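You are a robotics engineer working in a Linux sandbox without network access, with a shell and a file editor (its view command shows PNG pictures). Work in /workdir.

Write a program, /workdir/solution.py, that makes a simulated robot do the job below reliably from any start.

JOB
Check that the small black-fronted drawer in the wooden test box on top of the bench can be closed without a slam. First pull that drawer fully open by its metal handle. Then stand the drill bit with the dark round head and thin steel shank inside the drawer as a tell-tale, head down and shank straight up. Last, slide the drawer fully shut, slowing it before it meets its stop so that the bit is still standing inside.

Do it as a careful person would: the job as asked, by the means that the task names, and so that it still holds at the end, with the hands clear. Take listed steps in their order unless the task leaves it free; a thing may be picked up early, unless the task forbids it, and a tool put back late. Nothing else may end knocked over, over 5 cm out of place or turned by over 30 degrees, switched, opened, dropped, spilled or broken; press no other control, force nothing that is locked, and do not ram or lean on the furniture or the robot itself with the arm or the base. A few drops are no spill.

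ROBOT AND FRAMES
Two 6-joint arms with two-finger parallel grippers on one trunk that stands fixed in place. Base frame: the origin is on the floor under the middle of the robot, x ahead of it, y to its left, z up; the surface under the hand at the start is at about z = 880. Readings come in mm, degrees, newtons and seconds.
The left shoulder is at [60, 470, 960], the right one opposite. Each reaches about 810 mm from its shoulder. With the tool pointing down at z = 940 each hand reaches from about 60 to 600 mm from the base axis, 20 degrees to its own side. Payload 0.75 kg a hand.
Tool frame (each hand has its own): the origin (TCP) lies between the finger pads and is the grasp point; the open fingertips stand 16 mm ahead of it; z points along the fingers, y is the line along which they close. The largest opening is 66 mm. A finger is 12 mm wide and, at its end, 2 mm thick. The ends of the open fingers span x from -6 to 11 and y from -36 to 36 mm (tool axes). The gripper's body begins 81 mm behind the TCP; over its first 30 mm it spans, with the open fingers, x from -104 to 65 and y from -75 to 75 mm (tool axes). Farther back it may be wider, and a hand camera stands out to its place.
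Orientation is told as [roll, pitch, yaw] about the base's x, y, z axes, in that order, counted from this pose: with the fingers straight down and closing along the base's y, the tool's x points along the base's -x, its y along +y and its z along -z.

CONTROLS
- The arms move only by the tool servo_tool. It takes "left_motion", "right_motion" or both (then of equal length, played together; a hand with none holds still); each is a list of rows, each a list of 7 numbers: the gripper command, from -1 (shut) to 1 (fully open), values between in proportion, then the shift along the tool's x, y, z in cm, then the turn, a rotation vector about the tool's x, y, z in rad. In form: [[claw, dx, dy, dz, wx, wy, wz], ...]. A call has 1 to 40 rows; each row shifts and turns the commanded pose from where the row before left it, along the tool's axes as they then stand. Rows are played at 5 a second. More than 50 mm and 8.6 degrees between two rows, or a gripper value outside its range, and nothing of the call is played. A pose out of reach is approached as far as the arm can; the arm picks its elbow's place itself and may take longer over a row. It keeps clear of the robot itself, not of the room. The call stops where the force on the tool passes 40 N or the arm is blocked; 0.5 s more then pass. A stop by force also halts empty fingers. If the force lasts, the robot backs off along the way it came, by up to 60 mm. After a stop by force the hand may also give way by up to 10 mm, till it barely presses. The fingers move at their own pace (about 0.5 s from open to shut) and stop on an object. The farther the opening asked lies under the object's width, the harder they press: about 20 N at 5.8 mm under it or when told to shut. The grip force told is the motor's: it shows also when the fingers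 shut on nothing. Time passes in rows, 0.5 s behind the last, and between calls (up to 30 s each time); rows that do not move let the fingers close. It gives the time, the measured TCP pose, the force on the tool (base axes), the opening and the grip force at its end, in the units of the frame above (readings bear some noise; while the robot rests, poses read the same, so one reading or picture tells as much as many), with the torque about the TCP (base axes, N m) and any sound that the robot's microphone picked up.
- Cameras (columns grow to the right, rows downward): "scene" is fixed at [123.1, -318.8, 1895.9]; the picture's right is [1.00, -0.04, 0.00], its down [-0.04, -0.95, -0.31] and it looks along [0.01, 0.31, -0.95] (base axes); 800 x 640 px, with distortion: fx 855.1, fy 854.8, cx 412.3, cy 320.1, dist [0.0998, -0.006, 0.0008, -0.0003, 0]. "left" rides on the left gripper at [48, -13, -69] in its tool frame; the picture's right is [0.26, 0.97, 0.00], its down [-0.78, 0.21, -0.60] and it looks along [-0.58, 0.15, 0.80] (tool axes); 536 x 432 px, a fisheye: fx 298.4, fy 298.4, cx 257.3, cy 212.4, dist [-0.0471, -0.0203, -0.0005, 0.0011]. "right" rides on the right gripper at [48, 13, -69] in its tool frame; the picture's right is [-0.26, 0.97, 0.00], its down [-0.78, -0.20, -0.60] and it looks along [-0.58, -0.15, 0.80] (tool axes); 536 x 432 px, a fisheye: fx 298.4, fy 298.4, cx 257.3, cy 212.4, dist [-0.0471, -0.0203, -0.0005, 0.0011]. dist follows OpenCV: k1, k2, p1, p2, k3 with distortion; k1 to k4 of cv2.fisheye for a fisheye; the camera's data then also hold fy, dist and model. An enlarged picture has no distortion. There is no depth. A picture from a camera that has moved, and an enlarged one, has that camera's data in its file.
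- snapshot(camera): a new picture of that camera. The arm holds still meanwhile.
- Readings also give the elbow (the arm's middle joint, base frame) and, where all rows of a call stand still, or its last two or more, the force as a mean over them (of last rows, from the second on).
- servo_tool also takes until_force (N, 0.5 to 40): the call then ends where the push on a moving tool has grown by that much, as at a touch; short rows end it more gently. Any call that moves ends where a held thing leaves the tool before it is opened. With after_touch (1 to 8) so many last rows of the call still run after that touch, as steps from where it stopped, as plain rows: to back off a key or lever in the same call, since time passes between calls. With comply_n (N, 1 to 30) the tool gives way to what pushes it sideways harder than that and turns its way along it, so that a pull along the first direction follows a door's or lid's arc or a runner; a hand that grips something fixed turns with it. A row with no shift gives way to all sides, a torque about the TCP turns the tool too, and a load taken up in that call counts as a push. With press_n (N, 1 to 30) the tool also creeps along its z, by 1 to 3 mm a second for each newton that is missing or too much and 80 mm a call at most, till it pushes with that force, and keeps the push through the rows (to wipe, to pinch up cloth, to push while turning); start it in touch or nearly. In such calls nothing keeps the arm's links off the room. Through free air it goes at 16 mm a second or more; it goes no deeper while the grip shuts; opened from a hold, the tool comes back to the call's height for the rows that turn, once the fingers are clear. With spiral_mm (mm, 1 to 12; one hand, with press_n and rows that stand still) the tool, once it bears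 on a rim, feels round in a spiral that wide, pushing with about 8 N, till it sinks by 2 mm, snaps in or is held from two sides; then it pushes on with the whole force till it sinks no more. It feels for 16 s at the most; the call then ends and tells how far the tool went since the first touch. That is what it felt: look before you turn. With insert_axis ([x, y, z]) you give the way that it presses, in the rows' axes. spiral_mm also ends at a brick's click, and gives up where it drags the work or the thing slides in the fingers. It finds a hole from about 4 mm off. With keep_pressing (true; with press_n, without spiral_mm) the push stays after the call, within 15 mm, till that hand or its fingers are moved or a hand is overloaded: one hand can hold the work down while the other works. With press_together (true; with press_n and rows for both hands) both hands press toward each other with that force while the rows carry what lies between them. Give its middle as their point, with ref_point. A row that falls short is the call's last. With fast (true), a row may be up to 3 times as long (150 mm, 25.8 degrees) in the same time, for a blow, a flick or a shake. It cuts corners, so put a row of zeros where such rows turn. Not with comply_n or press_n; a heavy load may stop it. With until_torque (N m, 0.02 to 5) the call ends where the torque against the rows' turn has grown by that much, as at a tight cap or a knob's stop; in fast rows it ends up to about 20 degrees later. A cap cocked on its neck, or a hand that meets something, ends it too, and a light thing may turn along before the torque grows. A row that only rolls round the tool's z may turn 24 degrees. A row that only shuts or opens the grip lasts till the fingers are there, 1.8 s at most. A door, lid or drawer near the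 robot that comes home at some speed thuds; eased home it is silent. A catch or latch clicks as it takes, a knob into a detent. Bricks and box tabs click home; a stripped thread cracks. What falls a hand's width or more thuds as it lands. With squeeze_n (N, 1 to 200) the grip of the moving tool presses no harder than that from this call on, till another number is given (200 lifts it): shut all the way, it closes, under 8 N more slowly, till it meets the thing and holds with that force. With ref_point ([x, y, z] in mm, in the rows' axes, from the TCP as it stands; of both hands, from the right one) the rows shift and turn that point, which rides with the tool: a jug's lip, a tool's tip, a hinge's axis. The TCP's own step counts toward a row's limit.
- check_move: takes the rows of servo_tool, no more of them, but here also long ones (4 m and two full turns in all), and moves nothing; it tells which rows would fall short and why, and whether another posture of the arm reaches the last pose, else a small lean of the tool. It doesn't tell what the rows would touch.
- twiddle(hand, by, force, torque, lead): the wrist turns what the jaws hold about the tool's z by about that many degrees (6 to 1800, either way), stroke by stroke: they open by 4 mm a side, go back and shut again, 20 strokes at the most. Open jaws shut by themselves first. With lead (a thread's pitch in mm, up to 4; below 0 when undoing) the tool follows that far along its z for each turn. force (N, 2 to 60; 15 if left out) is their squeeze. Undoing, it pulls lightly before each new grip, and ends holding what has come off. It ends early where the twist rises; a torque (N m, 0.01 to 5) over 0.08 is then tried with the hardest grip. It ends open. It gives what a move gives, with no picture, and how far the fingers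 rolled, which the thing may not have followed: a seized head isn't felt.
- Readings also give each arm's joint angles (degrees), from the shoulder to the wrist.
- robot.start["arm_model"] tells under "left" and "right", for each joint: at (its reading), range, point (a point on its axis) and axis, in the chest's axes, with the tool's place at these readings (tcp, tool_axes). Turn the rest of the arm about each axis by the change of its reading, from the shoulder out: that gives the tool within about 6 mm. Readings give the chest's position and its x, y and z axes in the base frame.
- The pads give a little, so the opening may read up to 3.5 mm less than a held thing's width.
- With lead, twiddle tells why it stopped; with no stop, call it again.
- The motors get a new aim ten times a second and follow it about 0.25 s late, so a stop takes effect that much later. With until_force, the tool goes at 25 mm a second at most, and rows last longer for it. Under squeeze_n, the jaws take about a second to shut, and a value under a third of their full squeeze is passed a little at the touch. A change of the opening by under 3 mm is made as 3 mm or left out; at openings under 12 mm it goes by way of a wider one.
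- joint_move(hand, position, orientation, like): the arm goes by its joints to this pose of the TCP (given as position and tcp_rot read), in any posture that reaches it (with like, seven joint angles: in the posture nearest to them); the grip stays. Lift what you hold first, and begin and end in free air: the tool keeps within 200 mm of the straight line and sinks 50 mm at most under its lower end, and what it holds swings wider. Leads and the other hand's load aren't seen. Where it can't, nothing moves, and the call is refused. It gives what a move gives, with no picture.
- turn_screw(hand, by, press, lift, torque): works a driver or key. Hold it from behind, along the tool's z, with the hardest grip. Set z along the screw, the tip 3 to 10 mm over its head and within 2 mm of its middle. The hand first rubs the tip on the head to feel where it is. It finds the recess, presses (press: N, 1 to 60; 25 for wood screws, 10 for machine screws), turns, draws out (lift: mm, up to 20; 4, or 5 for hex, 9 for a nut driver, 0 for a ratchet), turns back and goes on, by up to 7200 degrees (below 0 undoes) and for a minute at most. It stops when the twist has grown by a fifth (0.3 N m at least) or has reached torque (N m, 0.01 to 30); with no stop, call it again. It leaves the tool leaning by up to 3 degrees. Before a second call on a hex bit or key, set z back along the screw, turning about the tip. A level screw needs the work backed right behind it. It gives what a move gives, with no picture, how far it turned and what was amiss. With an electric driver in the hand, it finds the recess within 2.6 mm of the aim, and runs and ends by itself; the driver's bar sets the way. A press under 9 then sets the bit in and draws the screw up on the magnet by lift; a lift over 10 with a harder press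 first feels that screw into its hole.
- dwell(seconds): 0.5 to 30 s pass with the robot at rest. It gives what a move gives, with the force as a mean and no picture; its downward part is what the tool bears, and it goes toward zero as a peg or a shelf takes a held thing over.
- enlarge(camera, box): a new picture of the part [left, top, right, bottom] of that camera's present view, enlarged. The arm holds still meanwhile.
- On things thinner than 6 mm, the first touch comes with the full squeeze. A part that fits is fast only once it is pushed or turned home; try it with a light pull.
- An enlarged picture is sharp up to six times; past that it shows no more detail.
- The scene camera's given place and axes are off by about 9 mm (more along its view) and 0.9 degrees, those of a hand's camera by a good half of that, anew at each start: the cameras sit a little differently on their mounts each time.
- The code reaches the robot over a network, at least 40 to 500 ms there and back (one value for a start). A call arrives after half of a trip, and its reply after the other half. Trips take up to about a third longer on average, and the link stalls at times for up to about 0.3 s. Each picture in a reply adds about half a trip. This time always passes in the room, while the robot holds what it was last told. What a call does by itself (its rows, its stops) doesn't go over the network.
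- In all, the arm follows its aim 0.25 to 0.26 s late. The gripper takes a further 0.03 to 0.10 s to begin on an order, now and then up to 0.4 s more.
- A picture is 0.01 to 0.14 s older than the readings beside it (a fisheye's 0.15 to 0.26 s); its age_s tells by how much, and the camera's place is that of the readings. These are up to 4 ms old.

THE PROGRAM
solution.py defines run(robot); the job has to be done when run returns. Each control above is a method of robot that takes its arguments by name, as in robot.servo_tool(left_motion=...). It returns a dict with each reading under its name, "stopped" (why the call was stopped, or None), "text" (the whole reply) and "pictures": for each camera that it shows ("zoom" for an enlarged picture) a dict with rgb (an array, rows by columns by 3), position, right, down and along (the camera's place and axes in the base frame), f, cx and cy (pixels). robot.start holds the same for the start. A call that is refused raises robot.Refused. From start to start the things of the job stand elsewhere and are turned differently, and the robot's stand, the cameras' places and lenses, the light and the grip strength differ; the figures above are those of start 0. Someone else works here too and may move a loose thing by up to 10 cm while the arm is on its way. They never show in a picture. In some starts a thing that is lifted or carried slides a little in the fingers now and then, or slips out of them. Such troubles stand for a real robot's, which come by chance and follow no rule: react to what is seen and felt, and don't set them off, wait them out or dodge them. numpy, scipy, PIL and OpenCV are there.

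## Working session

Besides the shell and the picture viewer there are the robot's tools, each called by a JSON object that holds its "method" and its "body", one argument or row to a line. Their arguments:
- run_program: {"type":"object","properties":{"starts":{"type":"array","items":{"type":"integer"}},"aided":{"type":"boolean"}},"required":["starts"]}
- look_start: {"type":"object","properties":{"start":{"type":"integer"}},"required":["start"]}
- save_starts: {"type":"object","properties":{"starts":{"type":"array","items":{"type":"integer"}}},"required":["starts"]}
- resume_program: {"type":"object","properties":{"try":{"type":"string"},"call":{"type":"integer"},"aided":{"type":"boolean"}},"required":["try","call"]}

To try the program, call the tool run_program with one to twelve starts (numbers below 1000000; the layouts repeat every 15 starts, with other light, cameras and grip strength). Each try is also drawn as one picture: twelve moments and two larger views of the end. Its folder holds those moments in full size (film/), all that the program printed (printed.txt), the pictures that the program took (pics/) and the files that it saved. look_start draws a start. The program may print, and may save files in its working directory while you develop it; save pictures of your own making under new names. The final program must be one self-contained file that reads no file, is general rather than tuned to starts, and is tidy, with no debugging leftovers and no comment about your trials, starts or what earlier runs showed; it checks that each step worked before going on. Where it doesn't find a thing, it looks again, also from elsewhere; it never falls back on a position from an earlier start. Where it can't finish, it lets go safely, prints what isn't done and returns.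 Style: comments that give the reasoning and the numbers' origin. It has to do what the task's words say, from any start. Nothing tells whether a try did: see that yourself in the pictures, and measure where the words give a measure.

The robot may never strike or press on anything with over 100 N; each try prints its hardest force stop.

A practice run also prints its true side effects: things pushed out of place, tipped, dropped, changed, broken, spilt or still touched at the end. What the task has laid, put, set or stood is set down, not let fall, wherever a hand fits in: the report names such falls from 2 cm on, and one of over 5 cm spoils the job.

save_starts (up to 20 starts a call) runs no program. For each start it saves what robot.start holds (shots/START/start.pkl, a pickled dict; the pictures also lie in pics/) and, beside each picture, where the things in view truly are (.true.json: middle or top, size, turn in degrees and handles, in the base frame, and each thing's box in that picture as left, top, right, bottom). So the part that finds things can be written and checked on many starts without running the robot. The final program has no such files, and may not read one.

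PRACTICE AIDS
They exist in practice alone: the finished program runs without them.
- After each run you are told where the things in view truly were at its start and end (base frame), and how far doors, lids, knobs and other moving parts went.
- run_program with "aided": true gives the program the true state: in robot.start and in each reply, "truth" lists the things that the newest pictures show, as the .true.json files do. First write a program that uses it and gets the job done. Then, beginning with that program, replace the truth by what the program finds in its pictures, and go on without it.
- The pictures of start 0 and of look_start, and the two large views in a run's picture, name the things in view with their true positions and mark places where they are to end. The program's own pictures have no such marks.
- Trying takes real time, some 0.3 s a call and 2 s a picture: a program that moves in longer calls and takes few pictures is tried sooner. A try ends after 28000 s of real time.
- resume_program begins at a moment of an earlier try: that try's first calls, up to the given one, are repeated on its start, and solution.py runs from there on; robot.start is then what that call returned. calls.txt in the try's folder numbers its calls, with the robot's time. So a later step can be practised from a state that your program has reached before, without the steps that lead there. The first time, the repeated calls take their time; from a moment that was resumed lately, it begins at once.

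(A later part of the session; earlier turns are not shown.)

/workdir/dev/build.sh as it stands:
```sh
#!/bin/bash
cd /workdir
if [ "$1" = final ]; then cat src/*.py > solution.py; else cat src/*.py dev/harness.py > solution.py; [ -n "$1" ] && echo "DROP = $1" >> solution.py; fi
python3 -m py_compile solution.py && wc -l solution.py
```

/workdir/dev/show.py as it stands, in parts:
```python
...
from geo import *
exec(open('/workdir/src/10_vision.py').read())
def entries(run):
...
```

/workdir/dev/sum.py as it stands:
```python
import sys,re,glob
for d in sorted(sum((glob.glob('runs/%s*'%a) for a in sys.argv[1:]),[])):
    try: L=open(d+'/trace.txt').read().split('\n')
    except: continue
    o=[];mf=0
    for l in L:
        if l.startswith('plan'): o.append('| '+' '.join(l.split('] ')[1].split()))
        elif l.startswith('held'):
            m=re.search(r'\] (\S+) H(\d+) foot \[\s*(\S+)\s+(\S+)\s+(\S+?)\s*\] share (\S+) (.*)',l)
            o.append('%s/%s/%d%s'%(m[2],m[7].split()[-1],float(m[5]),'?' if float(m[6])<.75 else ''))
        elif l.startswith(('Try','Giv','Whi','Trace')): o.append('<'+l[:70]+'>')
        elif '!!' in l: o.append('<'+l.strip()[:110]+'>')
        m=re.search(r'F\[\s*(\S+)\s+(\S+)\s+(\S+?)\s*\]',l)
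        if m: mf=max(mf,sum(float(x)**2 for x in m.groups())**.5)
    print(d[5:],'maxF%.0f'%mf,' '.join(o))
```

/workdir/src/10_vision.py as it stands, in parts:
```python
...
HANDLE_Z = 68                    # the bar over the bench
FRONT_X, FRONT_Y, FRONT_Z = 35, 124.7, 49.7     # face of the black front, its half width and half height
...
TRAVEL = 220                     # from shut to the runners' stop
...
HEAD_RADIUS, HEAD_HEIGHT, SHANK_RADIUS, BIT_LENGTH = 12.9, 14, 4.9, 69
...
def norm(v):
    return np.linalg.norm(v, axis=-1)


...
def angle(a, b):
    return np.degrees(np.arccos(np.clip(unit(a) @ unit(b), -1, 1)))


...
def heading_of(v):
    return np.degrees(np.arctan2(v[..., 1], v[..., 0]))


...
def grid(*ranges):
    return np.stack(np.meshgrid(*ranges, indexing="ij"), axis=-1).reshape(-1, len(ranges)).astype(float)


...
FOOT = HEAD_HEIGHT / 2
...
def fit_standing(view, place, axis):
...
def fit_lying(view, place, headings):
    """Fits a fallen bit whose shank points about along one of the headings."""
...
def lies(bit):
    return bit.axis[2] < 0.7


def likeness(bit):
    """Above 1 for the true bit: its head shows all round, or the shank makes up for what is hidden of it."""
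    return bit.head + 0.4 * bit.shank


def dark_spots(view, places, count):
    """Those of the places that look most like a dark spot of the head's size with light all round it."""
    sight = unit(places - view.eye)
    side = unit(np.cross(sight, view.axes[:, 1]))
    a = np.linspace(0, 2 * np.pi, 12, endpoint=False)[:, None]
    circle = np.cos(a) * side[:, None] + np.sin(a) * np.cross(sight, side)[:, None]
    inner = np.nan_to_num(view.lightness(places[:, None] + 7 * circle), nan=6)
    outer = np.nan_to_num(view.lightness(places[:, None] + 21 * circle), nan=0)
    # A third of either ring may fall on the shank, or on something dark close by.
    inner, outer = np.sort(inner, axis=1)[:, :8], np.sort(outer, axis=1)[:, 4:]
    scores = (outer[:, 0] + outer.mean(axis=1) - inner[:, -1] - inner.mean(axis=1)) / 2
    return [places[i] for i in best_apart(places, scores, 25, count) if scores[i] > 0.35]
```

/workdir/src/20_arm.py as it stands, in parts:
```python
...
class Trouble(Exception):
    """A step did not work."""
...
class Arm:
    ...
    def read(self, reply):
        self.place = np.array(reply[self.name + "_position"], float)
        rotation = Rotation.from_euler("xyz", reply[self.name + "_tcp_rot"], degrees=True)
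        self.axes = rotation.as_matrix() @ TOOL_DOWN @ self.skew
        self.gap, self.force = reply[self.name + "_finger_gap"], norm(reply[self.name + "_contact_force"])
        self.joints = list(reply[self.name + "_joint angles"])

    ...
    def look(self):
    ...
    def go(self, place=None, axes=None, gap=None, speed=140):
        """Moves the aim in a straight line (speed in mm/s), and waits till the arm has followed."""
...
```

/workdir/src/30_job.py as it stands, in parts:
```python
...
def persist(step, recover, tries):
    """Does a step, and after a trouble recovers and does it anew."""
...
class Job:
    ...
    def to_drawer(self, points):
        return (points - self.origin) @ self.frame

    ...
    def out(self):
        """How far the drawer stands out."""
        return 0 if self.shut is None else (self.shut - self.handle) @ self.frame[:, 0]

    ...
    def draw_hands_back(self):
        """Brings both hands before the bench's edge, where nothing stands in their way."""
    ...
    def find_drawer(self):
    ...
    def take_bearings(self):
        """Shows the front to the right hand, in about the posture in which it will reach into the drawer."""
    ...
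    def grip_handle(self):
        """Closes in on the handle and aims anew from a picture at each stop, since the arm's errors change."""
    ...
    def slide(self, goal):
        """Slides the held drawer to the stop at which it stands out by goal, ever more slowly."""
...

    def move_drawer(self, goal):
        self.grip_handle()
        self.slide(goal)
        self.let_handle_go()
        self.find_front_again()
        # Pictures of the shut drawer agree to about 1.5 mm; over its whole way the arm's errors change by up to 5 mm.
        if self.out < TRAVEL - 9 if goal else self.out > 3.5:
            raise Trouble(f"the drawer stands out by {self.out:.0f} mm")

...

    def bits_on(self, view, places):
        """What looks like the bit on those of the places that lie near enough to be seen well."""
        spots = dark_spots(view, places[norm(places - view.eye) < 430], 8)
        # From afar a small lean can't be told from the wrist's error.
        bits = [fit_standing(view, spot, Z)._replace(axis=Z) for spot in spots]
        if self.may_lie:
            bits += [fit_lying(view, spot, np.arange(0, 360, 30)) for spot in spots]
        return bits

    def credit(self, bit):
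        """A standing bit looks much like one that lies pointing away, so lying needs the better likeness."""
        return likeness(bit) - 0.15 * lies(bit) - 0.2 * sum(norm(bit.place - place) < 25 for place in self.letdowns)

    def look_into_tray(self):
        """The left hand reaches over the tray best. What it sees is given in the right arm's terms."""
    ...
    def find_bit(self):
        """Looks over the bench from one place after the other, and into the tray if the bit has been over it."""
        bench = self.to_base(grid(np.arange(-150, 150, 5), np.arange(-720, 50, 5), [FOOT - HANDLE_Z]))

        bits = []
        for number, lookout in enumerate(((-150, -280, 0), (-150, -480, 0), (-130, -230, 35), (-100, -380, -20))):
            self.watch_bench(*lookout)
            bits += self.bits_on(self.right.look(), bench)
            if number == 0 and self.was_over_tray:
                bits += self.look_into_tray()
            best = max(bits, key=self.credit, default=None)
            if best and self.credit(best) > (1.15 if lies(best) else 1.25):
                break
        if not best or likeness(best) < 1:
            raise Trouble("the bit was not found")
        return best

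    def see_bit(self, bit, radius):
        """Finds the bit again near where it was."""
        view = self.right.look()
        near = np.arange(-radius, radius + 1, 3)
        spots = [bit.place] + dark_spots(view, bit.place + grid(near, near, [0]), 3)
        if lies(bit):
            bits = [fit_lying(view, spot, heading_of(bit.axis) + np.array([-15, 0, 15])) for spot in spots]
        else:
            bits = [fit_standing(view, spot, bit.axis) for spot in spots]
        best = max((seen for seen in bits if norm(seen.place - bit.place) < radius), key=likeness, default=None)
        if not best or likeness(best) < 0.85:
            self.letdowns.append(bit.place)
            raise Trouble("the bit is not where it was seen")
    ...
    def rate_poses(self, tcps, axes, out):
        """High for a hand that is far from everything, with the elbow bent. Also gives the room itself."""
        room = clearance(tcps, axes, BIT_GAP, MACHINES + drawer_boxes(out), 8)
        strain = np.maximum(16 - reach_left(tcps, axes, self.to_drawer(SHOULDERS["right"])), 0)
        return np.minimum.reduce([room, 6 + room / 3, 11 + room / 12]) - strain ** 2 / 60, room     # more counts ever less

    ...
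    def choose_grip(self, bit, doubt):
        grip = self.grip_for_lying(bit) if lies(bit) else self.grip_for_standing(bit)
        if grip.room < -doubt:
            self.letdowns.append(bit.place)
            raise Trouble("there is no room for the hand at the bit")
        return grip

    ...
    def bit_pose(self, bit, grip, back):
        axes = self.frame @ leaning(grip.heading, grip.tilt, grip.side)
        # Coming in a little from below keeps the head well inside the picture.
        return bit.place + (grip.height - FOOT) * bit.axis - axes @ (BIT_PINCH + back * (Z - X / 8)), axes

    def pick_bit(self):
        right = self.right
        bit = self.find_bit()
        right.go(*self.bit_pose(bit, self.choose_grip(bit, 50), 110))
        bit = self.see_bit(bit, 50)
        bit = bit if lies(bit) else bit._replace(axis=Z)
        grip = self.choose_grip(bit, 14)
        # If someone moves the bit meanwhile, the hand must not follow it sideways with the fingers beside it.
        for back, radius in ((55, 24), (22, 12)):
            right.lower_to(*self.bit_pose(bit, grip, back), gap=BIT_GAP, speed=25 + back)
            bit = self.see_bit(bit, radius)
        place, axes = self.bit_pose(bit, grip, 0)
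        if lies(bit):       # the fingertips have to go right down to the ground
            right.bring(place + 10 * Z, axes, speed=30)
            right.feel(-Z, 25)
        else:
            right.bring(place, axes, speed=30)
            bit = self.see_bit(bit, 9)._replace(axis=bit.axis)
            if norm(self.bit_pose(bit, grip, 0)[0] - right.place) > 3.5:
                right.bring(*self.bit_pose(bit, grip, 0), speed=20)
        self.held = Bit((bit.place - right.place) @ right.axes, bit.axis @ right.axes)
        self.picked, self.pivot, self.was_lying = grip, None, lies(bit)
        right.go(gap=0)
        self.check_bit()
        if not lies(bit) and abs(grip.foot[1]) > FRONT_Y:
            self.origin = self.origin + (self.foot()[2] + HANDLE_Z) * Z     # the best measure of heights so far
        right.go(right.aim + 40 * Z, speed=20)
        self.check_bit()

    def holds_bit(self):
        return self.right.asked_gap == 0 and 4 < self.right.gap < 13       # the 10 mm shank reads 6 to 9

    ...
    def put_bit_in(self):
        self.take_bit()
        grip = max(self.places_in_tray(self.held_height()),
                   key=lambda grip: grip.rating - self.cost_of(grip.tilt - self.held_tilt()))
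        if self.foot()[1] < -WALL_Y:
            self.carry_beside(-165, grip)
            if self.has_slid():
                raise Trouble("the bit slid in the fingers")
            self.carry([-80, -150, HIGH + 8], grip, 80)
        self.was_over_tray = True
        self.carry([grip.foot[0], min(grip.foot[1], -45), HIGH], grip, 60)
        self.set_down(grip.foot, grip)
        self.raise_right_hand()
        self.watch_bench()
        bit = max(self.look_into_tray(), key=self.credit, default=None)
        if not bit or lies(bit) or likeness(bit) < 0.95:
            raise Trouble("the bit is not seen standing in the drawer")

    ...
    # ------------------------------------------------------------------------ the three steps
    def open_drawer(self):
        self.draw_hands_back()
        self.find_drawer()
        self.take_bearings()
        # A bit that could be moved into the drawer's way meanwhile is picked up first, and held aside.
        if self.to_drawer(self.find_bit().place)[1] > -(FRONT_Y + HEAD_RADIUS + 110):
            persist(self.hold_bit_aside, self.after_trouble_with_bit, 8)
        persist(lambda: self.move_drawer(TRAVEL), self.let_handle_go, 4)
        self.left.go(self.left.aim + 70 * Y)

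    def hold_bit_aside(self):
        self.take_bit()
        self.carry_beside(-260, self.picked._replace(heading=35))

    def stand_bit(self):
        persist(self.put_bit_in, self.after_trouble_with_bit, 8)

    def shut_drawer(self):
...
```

```bash
cd /workdir && python3 - <<'E'
p='src/30_job.py'; s=open(p).read()
def rep(a,b):
    global s
    assert s.count(a)==1,(s.count(a),a)
    s=s.replace(a,b)
rep('''    def credit(self, bit):
        """A standing bit looks much like one that lies pointing away, so lying needs the better likeness."""
        return likeness(bit) - 0.15 * lies(bit) - 0.2 * sum(norm(bit.place - place) < 25 for place in self.letdowns)
''','''    def credit(self, bit):
        """Counts against a find that a closer look has failed to bear out."""
        return merit(bit) - 0.2 * sum(norm(bit.place - place) < 25 for place in self.letdowns)
''')
rep('''[FOOT - HANDLE_Z]))

        bits = []''','''[FOOT - HANDLE_Z]))
        bits = []''')
rep('''            best = max(bits, key=self.credit, default=None)
            if best and self.credit(best) > (1.15 if lies(best) else 1.25):
                break
        if not best or likeness(best) < 1:
            raise Trouble("the bit was not found")
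        return best

    def see_bit(self, bit, radius):
        """Finds the bit again near where it was."""
        view = self.right.look()
        near = np.arange(-radius, radius + 1, 3)
        spots = [bit.place] + dark_spots(view, bit.place + grid(near, near, [0]), 3)
        if lies(bit):
            bits = [fit_lying(view, spot, heading_of(bit.axis) + np.array([-15, 0, 15])) for spot in spots]
        else:
            bits = [fit_standing(view, spot, bit.axis) for spot in spots]
        best = max((seen for seen in bits if norm(seen.place - bit.place) < radius), key=likeness, default=None)
        if not best or likeness(best) < 0.85:
''','''            best = max((bit for bit in bits if merit(bit) > 1), key=self.credit, default=None)
            if best and self.credit(best) > (1.15 if lies(best) else 1.25):
                break
        if not best:
            raise Trouble("the bit was not found")
        return best

    def see_bit(self, bit, radius, afresh=False):
        """Finds the bit again near where it was; afresh, it may prove to point another way."""
        view = self.right.look()
        near = np.arange(-radius, radius + 1, 3)
        spots = [bit.place] + dark_spots(view, bit.place + grid(near, near, [0]), 3)
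        if afresh:
            bits = self.bits_at(view, spots)
        elif lies(bit):
            bits = [fit_lying(view, spot, heading_of(bit.axis) + np.array([-15, 0, 15])) for spot in spots]
        else:
            bits = [fit_standing(view, spot, bit.axis) for spot in spots]
        best = max((seen for seen in bits if norm(seen.place - bit.place) < radius), key=merit, default=None)
        if not best or likeness(best) < 0.85:
''')
rep('''    def bits_on(self, view, places):
        """What looks like the bit on those of the places that lie near enough to be seen well."""
        spots = dark_spots(view, places[norm(places - view.eye) < 430], 8)
        # From afar a small lean can't be told from the wrist's error.
        bits = [fit_standing(view, spot, Z)._replace(axis=Z) for spot in spots]
        if self.may_lie:
            bits += [fit_lying(view, spot, np.arange(0, 360, 30)) for spot in spots]
        return bits
''','''    def bits_at(self, view, spots):
        # From afar a small lean can't be told from the wrist's error.
        bits = [fit_standing(view, spot, Z)._replace(axis=Z) for spot in spots]
        if self.may_lie:
            bits += [fit_lying(view, spot, np.arange(0, 360, 30)) for spot in spots]
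        return bits

    def bits_on(self, view, places):
        """What looks like the bit on those of the places that lie near enough to be seen well."""
        return self.bits_at(view, dark_spots(view, places[norm(places - view.eye) < 430], 8))
''')
rep('''    def pick_bit(self):
        right = self.right
        bit = self.find_bit()
        right.go(*self.bit_pose(bit, self.choose_grip(bit, 50), 110))
        bit = self.see_bit(bit, 50)
        bit = bit if lies(bit) else bit._replace(axis=Z)
        grip = self.choose_grip(bit, 14)
''','''    def inspect(self, bit):
        """Takes a close look, from where the hand has room, at a find from afar, which may be 40 mm off."""
        grip = self.choose_grip(bit, 40)
        for back in range(110, 220, 15):
            place, axes = self.bit_pose(bit, grip, back)
            if self.rate_poses(self.to_drawer(place)[None], (self.frame.T @ axes)[None], self.out)[1][0] > 8:
                break
        self.right.go(place, axes)
        return self.see_bit(bit, 55, afresh=True)

    def pick_bit(self):
        right = self.right
        find = self.find_bit()
        bit = self.inspect(find)
        if angle(bit.axis, find.axis) > 30:
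            bit = self.inspect(bit)
        grip = self.choose_grip(bit, 14)
''')
rep('''        bit = max(self.look_into_tray(), key=self.credit, default=None)
''','''        bit = max(self.look_into_tray(), key=merit, default=None)
''')
rep('''    def move_drawer(self, goal):
        self.grip_handle()
        self.slide(goal)
''','''    def move_drawer(self, goal):
        self.grip_handle()
        if goal and self.bit_is_close():
            raise Trouble("the bit has come near the drawer's way")
        self.slide(goal)
''')
rep('''    def open_drawer(self):
        self.draw_hands_back()
        self.find_drawer()
        self.take_bearings()
        # A bit that could be moved into the drawer's way meanwhile is picked up first, and held aside.
        if self.to_drawer(self.find_bit().place)[1] > -(FRONT_Y + HEAD_RADIUS + 110):
            persist(self.hold_bit_aside, self.after_trouble_with_bit, 8)
        persist(lambda: self.move_drawer(TRAVEL), self.let_handle_go, 4)
        self.left.go(self.left.aim + 70 * Y)

    def hold_bit_aside(self):
''','''    def open_drawer(self):
        for step in (self.draw_hands_back, self.find_drawer, self.take_bearings):
            persist(step, lambda: None, 3)
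        persist(self.clear_and_pull, self.let_handle_go, 4)
        self.left.go(self.left.aim + 70 * Y)

    def bit_is_close(self):
        """Whether the open drawer would leave the hand, which reaches 75 mm to either side, little room at the bit."""
        return not self.holds_bit() and self.to_drawer(self.find_bit().place)[1] > -(FRONT_Y + 75 + 30)

    def clear_and_pull(self):
        if self.bit_is_close():
            persist(self.hold_bit_aside, self.after_trouble_with_bit, 8)
        self.move_drawer(TRAVEL)

    def hold_bit_aside(self):
''')
open(p,'w').write(s)
p='src/10_vision.py'; s=open(p).read()
rep('''def dark_spots(''','''def merit(bit):
    """A standing bit looks much like one that lies pointing away, so lying needs the better likeness."""
    return likeness(bit) - 0.15 * lies(bit)


def dark_spots(''')
open(p,'w').write(s)
E
dev/build.sh
```

```text
1263 solution.py
```

```bash
cd /workdir && python3 - <<'E'
p='src/30_job.py'; s=open(p).read()
def rep(a,b):
    global s
    assert s.count(a)==1,(s.count(a),a)
    s=s.replace(a,b)
rep('''        if goal and self.bit_is_close():
            raise Trouble("the bit has come near the drawer's way")
''','''        if goal and self.bit_beside_way(HEAD_RADIUS + 40):
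            raise Trouble("the bit may be in the drawer's way")
''')
rep('''    def bit_is_close(self):
        """Whether the open drawer would leave the hand, which reaches 75 mm to either side, little room at the bit."""
        return not self.holds_bit() and self.to_drawer(self.find_bit().place)[1] > -(FRONT_Y + 75 + 30)

    def clear_and_pull(self):
        if self.bit_is_close():
''','''    def bit_beside_way(self, distance):
        """Whether the bit is seen on the bench within that distance of where the drawer's front will pass."""
        return not self.holds_bit() and self.to_drawer(self.find_bit().place)[1] > -(FRONT_Y + distance)

    def clear_and_pull(self):
        # The hand reaches 75 mm to either side; where the open drawer would crowd it, the bit is picked up first.
        if self.bit_beside_way(75 + 30):
''')
open(p,'w').write(s)
E
dev/build.sh
```

```text
1264 solution.py
```

{"method": "run_program", "body": {
  "starts": [22,17,18,19,20,16],
  "aided": true
}}

```text
start 22: the program ran to its end; ended at 169 s after 113 calls; force stops 0; side effects: none; picture: runs/022_start22/film.png
truly, at the start (base frame, mm): test drawer middle [523.0, 160.0, 937.0], slid to 0.0 (shut 0.0, open 220.0); 26 mm cup bit middle [267.0, -131.0, 914.0], turned 87.0 degrees; runner tester switch middle [397.0, -40.0, 978.0], turned to -0.0 degrees (shut 0.0, open 90.0); runner tester zero button middle [403.0, -40.0, 920.0], slid to -0.0 (shut 0.0, open 5.0); blank plaque middle [289.0, -208.0, 889.0], turned -90.0 degrees; grooved carcass middle [370.0, 502.0, 927.0], turned 180.0 degrees; branding press ram middle [469.0, -310.0, 1043.0], slid to -0.0 (shut 0.0, open 44.0); dowels drawer middle [444.0, 94.0, 716.0], slid to 0.0 (shut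 0.0, open 336.0)
truly, at the end (base frame, mm): test drawer middle [523.0, 160.0, 937.0], slid to -0.0 (shut 0.0, open 220.0); 26 mm cup bit middle [473.0, 130.0, 953.0], turned 135.0 degrees; runner tester switch middle [397.0, -40.0, 978.0], turned to -0.0 degrees (shut 0.0, open 90.0); runner tester zero button middle [403.0, -40.0, 920.0], slid to -0.0 (shut 0.0, open 5.0); blank plaque middle [289.0, -208.0, 889.0], turned -90.0 degrees; branding press ram middle [469.0, -310.0, 1043.0], slid to -0.0 (shut 0.0, open 44.0); dowels drawer middle [444.0, 94.0, 716.0], slid to 0.0 (shut 0.0, open 336.0); branding press lever middle [473.0, -365.0, 1280.0], turned to -0.0 degrees (shut 0.0, open 80.0); die heater switch middle [347.0, -465.0, 928.0], turned to -0.0 degrees (shut 0.0, open 90.0)
truly, parts that move: test drawer slides from 0 (shut) to 220 (open) mm: 0 at the start, 0 to 220 on the way, -0 at the end; runner tester switch turns from 0 (shut) to 90 (open) degrees: -0 at the start, -0 to -0 on the way, -0 at the end; runner tester zero button slides from 0 (shut) to 5 (open) mm: -0 at the start, -0 to -0 on the way, -0 at the end; branding press ram slides from 0 (shut) to 44 (open) mm: -0 at the start, -0 to -0 on the way, -0 at the end; dowels drawer slides from 0 (shut) to 336 (open) mm: 0 at the start, 0 to 0 on the way, 0 at the end; die heater switch turns from 0 (shut) to 90 (open) degrees: -0 at the start, -0 to -0 on the way, -0 at the end; branding press lever turns from 0 (shut) to 80 (open) degrees: -0 at the start, -0 to -0 on the way, -0 at the end; screws drawer slides from 0 (shut) to 336 (open) mm: 0 at the start, 0 to 0 on the way, 0 at the end

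start 17: the program ran to its end; ended at 220 s after 113 calls; force stops 0; side effects: none; picture: runs/022_start17/film.png
truly, at the start (base frame, mm): test drawer middle [623.0, 160.0, 937.0], slid to 0.0 (shut 0.0, open 220.0); 26 mm cup bit middle [481.0, -5.0, 914.0], turned -17.0 degrees; runner tester switch middle [497.0, -40.0, 978.0], turned to -0.0 degrees (shut 0.0, open 90.0); runner tester zero button middle [503.0, -40.0, 920.0], slid to -0.0 (shut 0.0, open 5.0); blank plaque middle [389.0, -209.0, 889.0], turned -90.0 degrees; grooved carcass middle [470.0, 502.0, 927.0], turned 180.0 degrees; branding press ram middle [569.0, -310.0, 1043.0], slid to -0.0 (shut 0.0, open 44.0); dowels drawer middle [544.0, 94.0, 716.0], slid to 0.0 (shut 0.0, open 336.0)
truly, at the end (base frame, mm): test drawer middle [623.0, 160.0, 937.0], slid to -0.0 (shut 0.0, open 220.0); 26 mm cup bit middle [574.0, 127.0, 953.0], turned 82.0 degrees; runner tester switch middle [497.0, -40.0, 978.0], turned to -0.0 degrees (shut 0.0, open 90.0); blank plaque middle [389.0, -209.0, 889.0], turned -90.0 degrees; runner tester zero button middle [503.0, -40.0, 920.0], slid to -0.0 (shut 0.0, open 5.0); branding press ram middle [569.0, -310.0, 1043.0], slid to -0.0 (shut 0.0, open 44.0); dowels drawer middle [544.0, 94.0, 716.0], slid to 0.0 (shut 0.0, open 336.0); grooved carcass middle [470.0, 502.0, 927.0], turned 180.0 degrees; die heater switch middle [447.0, -465.0, 928.0], turned to -0.0 degrees (shut 0.0, open 90.0); branding press lever middle [573.0, -365.0, 1280.0], turned to -0.0 degrees (shut 0.0, open 80.0); mortised block middle [690.0, 482.0, 899.0], turned 180.0 degrees
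truly, parts that move: test drawer slides from 0 (shut) to 220 (open) mm: 0 at the start, 0 to 220 on the way, -0 at the end; runner tester switch turns from 0 (shut) to 90 (open) degrees: -0 at the start, -0 to -0 on the way, -0 at the end; runner tester zero button slides from 0 (shut) to 5 (open) mm: -0 at the start, -0 to -0 on the way, -0 at the end; branding press ram slides from 0 (shut) to 44 (open) mm: -0 at the start, -0 to -0 on the way, -0 at the end; dowels drawer slides from 0 (shut) to 336 (open) mm: 0 at the start, 0 to 0 on the way, 0 at the end; branding press lever turns from 0 (shut) to 80 (open) degrees: -0 at the start, -0 to -0 on the way, -0 at the end; die heater switch turns from 0 (shut) to 90 (open) degrees: -0 at the start, -0 to -0 on the way, -0 at the end; screws drawer slides from 0 (shut) to 336 (open) mm: 0 at the start, 0 to 0 on the way, 0 at the end

start 18: the program ran to its end; ended at 180 s after 116 calls; force stops 0; side effects: none; picture: runs/022_start18/film.png
truly, at the start (base frame, mm): test drawer middle [573.0, 160.0, 937.0], slid to 0.0 (shut 0.0, open 220.0); 26 mm cup bit middle [329.0, -76.0, 914.0], turned 36.0 degrees; runner tester switch middle [447.0, -40.0, 978.0], turned to -0.0 degrees (shut 0.0, open 90.0); runner tester zero button middle [453.0, -40.0, 920.0], slid to -0.0 (shut 0.0, open 5.0); blank plaque middle [339.0, -164.0, 889.0], turned -90.0 degrees; grooved carcass middle [420.0, 502.0, 927.0], turned 180.0 degrees; branding press ram middle [519.0, -310.0, 1043.0], slid to -0.0 (shut 0.0, open 44.0); dowels drawer middle [494.0, 94.0, 716.0], slid to 0.0 (shut 0.0, open 336.0)
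truly, at the end (base frame, mm): test drawer middle [573.0, 160.0, 937.0], slid to -0.0 (shut 0.0, open 220.0); 26 mm cup bit middle [526.0, 127.0, 953.0], turned 76.0 degrees; blank plaque middle [339.0, -164.0, 889.0], turned -90.0 degrees; runner tester switch middle [447.0, -40.0, 978.0], turned to -0.0 degrees (shut 0.0, open 90.0); runner tester zero button middle [453.0, -40.0, 920.0], slid to -0.0 (shut 0.0, open 5.0); branding press ram middle [519.0, -310.0, 1043.0], slid to -0.0 (shut 0.0, open 44.0); dowels drawer middle [494.0, 94.0, 716.0], slid to 0.0 (shut 0.0, open 336.0); die heater switch middle [397.0, -465.0, 928.0], turned to -0.0 degrees (shut 0.0, open 90.0); branding press lever middle [523.0, -365.0, 1280.0], turned to -0.0 degrees (shut 0.0, open 80.0)
truly, parts that move: test drawer slides from 0 (shut) to 220 (open) mm: 0 at the start, 0 to 220 on the way, -0 at the end; runner tester switch turns from 0 (shut) to 90 (open) degrees: -0 at the start, -0 to -0 on the way, -0 at the end; runner tester zero button slides from 0 (shut) to 5 (open) mm: -0 at the start, -0 to -0 on the way, -0 at the end; branding press ram slides from 0 (shut) to 44 (open) mm: -0 at the start, -0 to -0 on the way, -0 at the end; dowels drawer slides from 0 (shut) to 336 (open) mm: 0 at the start, 0 to 0 on the way, 0 at the end; die heater switch turns from 0 (shut) to 90 (open) degrees: -0 at the start, -0 to -0 on the way, -0 at the end; branding press lever turns from 0 (shut) to 80 (open) degrees: -0 at the start, -0 to -0 on the way, -0 at the end; screws drawer slides from 0 (shut) to 336 (open) mm: 0 at the start, 0 to 0 on the way, 0 at the end

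start 19: the program ran to its end; ended at 172 s after 113 calls; force stops 0; side effects: none; picture: runs/022_start19/film.png
truly, at the start (base frame, mm): test drawer middle [623.0, 60.0, 937.0], slid to 0.0 (shut 0.0, open 220.0); 26 mm cup bit middle [391.0, -118.0, 914.0], turned 97.0 degrees; runner tester switch middle [497.0, -140.0, 978.0], turned to -0.0 degrees (shut 0.0, open 90.0); blank plaque middle [389.0, -219.0, 889.0], turned -90.0 degrees; runner tester zero button middle [503.0, -140.0, 920.0], slid to -0.0 (shut 0.0, open 5.0); branding press ram middle [569.0, -410.0, 1043.0], slid to -0.0 (shut 0.0, open 44.0); grooved carcass middle [470.0, 402.0, 927.0], turned 180.0 degrees; dowels drawer middle [544.0, -6.0, 716.0], slid to 0.0 (shut 0.0, open 336.0)
truly, at the end (base frame, mm): test drawer middle [623.0, 60.0, 937.0], slid to -0.0 (shut 0.0, open 220.0); 26 mm cup bit middle [606.0, 80.0, 953.0], turned 129.0 degrees; blank plaque middle [389.0, -219.0, 889.0], turned -90.0 degrees; runner tester switch middle [497.0, -140.0, 978.0], turned to -0.0 degrees (shut 0.0, open 90.0); runner tester zero button middle [503.0, -140.0, 920.0], slid to -0.0 (shut 0.0, open 5.0); dowels drawer middle [544.0, -6.0, 716.0], slid to 0.0 (shut 0.0, open 336.0); branding press ram middle [569.0, -410.0, 1043.0], slid to -0.0 (shut 0.0, open 44.0); grooved carcass middle [470.0, 402.0, 927.0], turned 180.0 degrees; die heater switch middle [447.0, -565.0, 928.0], turned to -0.0 degrees (shut 0.0, open 90.0); branding press lever middle [573.0, -465.0, 1280.0], turned to -0.0 degrees (shut 0.0, open 80.0)
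truly, parts that move: test drawer slides from 0 (shut) to 220 (open) mm: 0 at the start, 0 to 220 on the way, -0 at the end; runner tester switch turns from 0 (shut) to 90 (open) degrees: -0 at the start, -0 to -0 on the way, -0 at the end; runner tester zero button slides from 0 (shut) to 5 (open) mm: -0 at the start, -0 to -0 on the way, -0 at the end; branding press ram slides from 0 (shut) to 44 (open) mm: -0 at the start, -0 to -0 on the way, -0 at the end; dowels drawer slides from 0 (shut) to 336 (open) mm: 0 at the start, 0 to 0 on the way, 0 at the end; die heater switch turns from 0 (shut) to 90 (open) degrees: -0 at the start, -0 to -0 on the way, -0 at the end; branding press lever turns from 0 (shut) to 80 (open) degrees: -0 at the start, -0 to -0 on the way, -0 at the end; screws drawer slides from 0 (shut) to 336 (open) mm: 0 at the start, 0 to 0 on the way, 0 at the end

start 20: the program ran to its end; ended at 178 s after 120 calls; force stops 0; side effects: none; picture: runs/022_start20/film.png
truly, at the start (base frame, mm): test drawer middle [573.0, 110.0, 937.0], slid to 0.0 (shut 0.0, open 220.0); 26 mm cup bit middle [385.0, -74.0, 914.0], turned 124.0 degrees; runner tester switch middle [447.0, -90.0, 978.0], turned to -0.0 degrees (shut 0.0, open 90.0); runner tester zero button middle [453.0, -90.0, 920.0], slid to -0.0 (shut 0.0, open 5.0); blank plaque middle [339.0, -294.0, 889.0], turned -90.0 degrees; branding press ram middle [519.0, -360.0, 1043.0], slid to -0.0 (shut 0.0, open 44.0); dowels drawer middle [494.0, 44.0, 716.0], slid to 0.0 (shut 0.0, open 336.0)
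truly, at the end (base frame, mm): test drawer middle [573.0, 110.0, 937.0], slid to -0.0 (shut 0.0, open 220.0); 26 mm cup bit middle [586.0, 130.0, 953.0], turned -169.0 degrees; runner tester switch middle [447.0, -90.0, 978.0], turned to -0.0 degrees (shut 0.0, open 90.0); runner tester zero button middle [453.0, -90.0, 920.0], slid to -0.0 (shut 0.0, open 5.0); blank plaque middle [339.0, -294.0, 889.0], turned -90.0 degrees; dowels drawer middle [494.0, 44.0, 716.0], slid to 0.0 (shut 0.0, open 336.0); branding press ram middle [519.0, -360.0, 1043.0], slid to -0.0 (shut 0.0, open 44.0); die heater switch middle [397.0, -515.0, 928.0], turned to -0.0 degrees (shut 0.0, open 90.0); branding press lever middle [523.0, -415.0, 1280.0], turned to -0.0 degrees (shut 0.0, open 80.0)
truly, parts that move: test drawer slides from 0 (shut) to 220 (open) mm: 0 at the start, 0 to 220 on the way, -0 at the end; runner tester switch turns from 0 (shut) to 90 (open) degrees: -0 at the start, -0 to -0 on the way, -0 at the end; runner tester zero button slides from 0 (shut) to 5 (open) mm: -0 at the start, -0 to -0 on the way, -0 at the end; branding press ram slides from 0 (shut) to 44 (open) mm: -0 at the start, -0 to -0 on the way, -0 at the end; dowels drawer slides from 0 (shut) to 336 (open) mm: 0 at the start, 0 to 0 on the way, 0 at the end; die heater switch turns from 0 (shut) to 90 (open) degrees: -0 at the start, -0 to -0 on the way, -0 at the end; branding press lever turns from 0 (shut) to 80 (open) degrees: -0 at the start, -0 to -0 on the way, -0 at the end; screws drawer slides from 0 (shut) to 336 (open) mm: 0 at the start, 0 to 0 on the way, 0 at the end

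start 16: the program ran to its end; ended at 188 s after 118 calls; force stops 0; side effects: none; picture: runs/022_start16/film.png
truly, at the start (base frame, mm): test drawer middle [523.0, 160.0, 937.0], slid to 0.0 (shut 0.0, open 220.0); 26 mm cup bit middle [261.0, -328.0, 914.0], turned 126.0 degrees; runner tester switch middle [397.0, -40.0, 978.0], turned to -0.0 degrees (shut 0.0, open 90.0); runner tester zero button middle [403.0, -40.0, 920.0], slid to -0.0 (shut 0.0, open 5.0); white divider middle [370.0, 692.0, 887.0], turned 180.0 degrees; grooved carcass middle [370.0, 502.0, 927.0], turned 180.0 degrees; branding press ram middle [469.0, -310.0, 1043.0], slid to -0.0 (shut 0.0, open 44.0); cable sleeve middle [540.0, 592.0, 894.0], turned -180.0 degrees; cable hole sample middle [570.0, 702.0, 890.0], turned 180.0 degrees; white locker flap middle [476.0, 645.0, 1445.0], turned to 0.0 degrees (shut 0.0, open 100.0); branding press lever middle [473.0, -365.0, 1280.0], turned to -0.0 degrees (shut 0.0, open 80.0); blank plaque middle [289.0, -442.0, 889.0], turned -90.0 degrees; dowels drawer middle [444.0, 94.0, 716.0], slid to 0.0 (shut 0.0, open 336.0); die heater switch middle [347.0, -465.0, 928.0], turned to -0.0 degrees (shut 0.0, open 90.0)
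truly, at the end (base frame, mm): test drawer middle [523.0, 160.0, 937.0], slid to -0.0 (shut 0.0, open 220.0); 26 mm cup bit middle [476.0, 133.0, 953.0], turned -139.0 degrees; runner tester switch middle [397.0, -40.0, 978.0], turned to -0.0 degrees (shut 0.0, open 90.0); runner tester zero button middle [403.0, -40.0, 920.0], slid to -0.0 (shut 0.0, open 5.0); dowels drawer middle [444.0, 94.0, 716.0], slid to 0.0 (shut 0.0, open 336.0); branding press ram middle [469.0, -310.0, 1043.0], slid to -0.0 (shut 0.0, open 44.0); grooved carcass middle [370.0, 502.0, 927.0], turned 180.0 degrees; blank plaque middle [289.0, -442.0, 889.0], turned -90.0 degrees; die heater switch middle [347.0, -465.0, 928.0], turned to -0.0 degrees (shut 0.0, open 90.0); branding press lever middle [473.0, -365.0, 1280.0], turned to -0.0 degrees (shut 0.0, open 80.0)
truly, parts that move: test drawer slides from 0 (shut) to 220 (open) mm: 0 at the start, 0 to 220 on the way, -0 at the end; runner tester switch turns from 0 (shut) to 90 (open) degrees: -0 at the start, -0 to -0 on the way, -0 at the end; runner tester zero button slides from 0 (shut) to 5 (open) mm: -0 at the start, -0 to -0 on the way, -0 at the end; branding press ram slides from 0 (shut) to 44 (open) mm: -0 at the start, -0 to -0 on the way, -0 at the end; white locker flap turns from 0 (shut) to 100 (open) degrees: 0 at the start, 0 to 0 on the way, 0 at the end; branding press lever turns from 0 (shut) to 80 (open) degrees: -0 at the start, -0 to -0 on the way, -0 at the end; dowels drawer slides from 0 (shut) to 336 (open) mm: 0 at the start, 0 to 0 on the way, 0 at the end; die heater switch turns from 0 (shut) to 90 (open) degrees: -0 at the start, -0 to -0 on the way, -0 at the end
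```

```bash
cd /workdir && python3 dev/sum.py 022; grep -h "^fold" runs/022*/trace.txt | cut -c1-200; grep -h "^place" runs/022*/trace.txt
```

```text
022_start16 maxF28 | h0 t30 H36 room56.7 s0 | h0 t30 H36 room61.2 s0 36/0/-69 36/1/-36 37/5/-38 36/3/47 36/7/59 36/5/17 36/4/-10 36/0/-38
022_start17 maxF37 | h-5 t48 H52 room-0.6 s0 | h-5 t44 H52 room-1.4 s0 52/2/-73 52/1/-50 52/0/-57 52/2/-48 52/2/-41 52/2/-36 53/6/47 52/2/62 53/5/20 53/7/-12 53/7/-24?
022_start18 maxF35 | h50 t36 H44 room72.1 s0 | h50 t36 H44 room70.6 s0 44/1/-73 44/1/-37 44/2/-37 43/3/47 43/1/59 43/1/19 43/1/-9 43/0/-28?
022_start19 maxF34 | h40 t28 H36 room32.5 s0 | h40 t28 H36 room46.7 s0 36/1/-74 36/2/-45 35/1/-46 36/1/-43 35/4/-38 35/2/47 35/3/58 35/3/11 35/3/-11 36/0/-31
022_start20 maxF36 | h0 t38 H44 room21.7 s0 | h0 t38 H44 room23.8 s0 44/0/-71 44/2/-44 44/1/-50 44/1/-45 44/1/-42 44/4/-35 44/2/49 44/4/61 44/4/14 44/4/-12 45/0/-31
022_start22 maxF34 | h45 t30 H36 room91.5 s0 | h45 t30 H36 room80.9 s0 36/0/-70 36/2/-42 36/3/-35 36/4/53 40/3/59 40/2/20 40/2/-10 39/0/-26
fold [ 191.  -247.4 1085.2] [70.2, -22.3, 0.0, 108.8, -13.8, 89.7, 69.7] 2.0 time_s: 2.0|left_position: [226.8, 672.5, 1117.6]|left_tcp_rot: [-0.6, 0.8, -0.3]|left_contact_force: [-3.5, -3.0, -5.0]|le
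fold [ 190.2 -247.5 1084.7] [70.1, -22.2, 0.0, 108.7, -13.6, 89.9, 69.7] 2.4 time_s: 2.4|left_position: [342.6, 239.7, 1068.0]|left_tcp_rot: [0.5, 0.5, -0.1]|left_contact_force: [0.6, -0.3, 1.6]|left_
fold [ 190.8 -246.9 1084.8] [70.1, -22.0, 0.0, 108.6, -13.6, 89.8, 69.7] 2.2 time_s: 2.2|left_position: [302.3, 288.8, 1121.4]|left_tcp_rot: [0.2, 0.4, -0.1]|left_contact_force: [1.9, -1.6, 1.4]|left_
fold [ 191.4 -247.8 1086.1] [70.0, -22.3, 0.0, 108.6, -13.7, 89.8, 69.3] 1.7 time_s: 1.7|left_position: [269.3, 105.0, 1068.0]|left_tcp_rot: [0.5, 0.6, -0.1]|left_contact_force: [-3.3, 5.2, -4.5]|left
fold [ 191.1 -247.  1084.8] [70.4, -22.1, 0.0, 108.6, -14.0, 89.8, 69.9] 2.2 time_s: 2.2|left_position: [339.2, 243.9, 1072.0]|left_tcp_rot: [0.0, -0.1, -0.2]|left_contact_force: [1.3, -0.8, 1.4]|left
fold [ 190.  -247.4 1084.2] [70.3, -22.1, 0.0, 108.8, -13.8, 89.9, 69.9] 3.0 time_s: 3.0|left_position: [314.3, 273.8, 1117.4]|left_tcp_rot: [0.2, 0.4, -0.4]|left_contact_force: [2.0, -0.9, 1.3]|left_
place r7.8 [-110.  -34.  -29.] h90 t30 H36 room9.1 s0 [-110.  -34.  -29.]
place r6.1 [-110.  -34.  -29.] h90 t44 H51 room9.0 s0 [-110.  -34.  -29.]
place r7.5 [-110.  -34.  -29.] h90 t36 H43 room9.9 s0 [-110.  -34.  -29.]
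place r11.5 [-80.  16. -29.] h70 t30 H35 room19.1 s0 [-80.  16. -29.]
place r9.6 [-50.  16. -29.] h60 t40 H44 room16.4 s0 [-50.  16. -29.]
place r8.1 [-110.  -34.  -29.] h90 t30 H36 room9.2 s0 [-110.  -34.  -29.]
```

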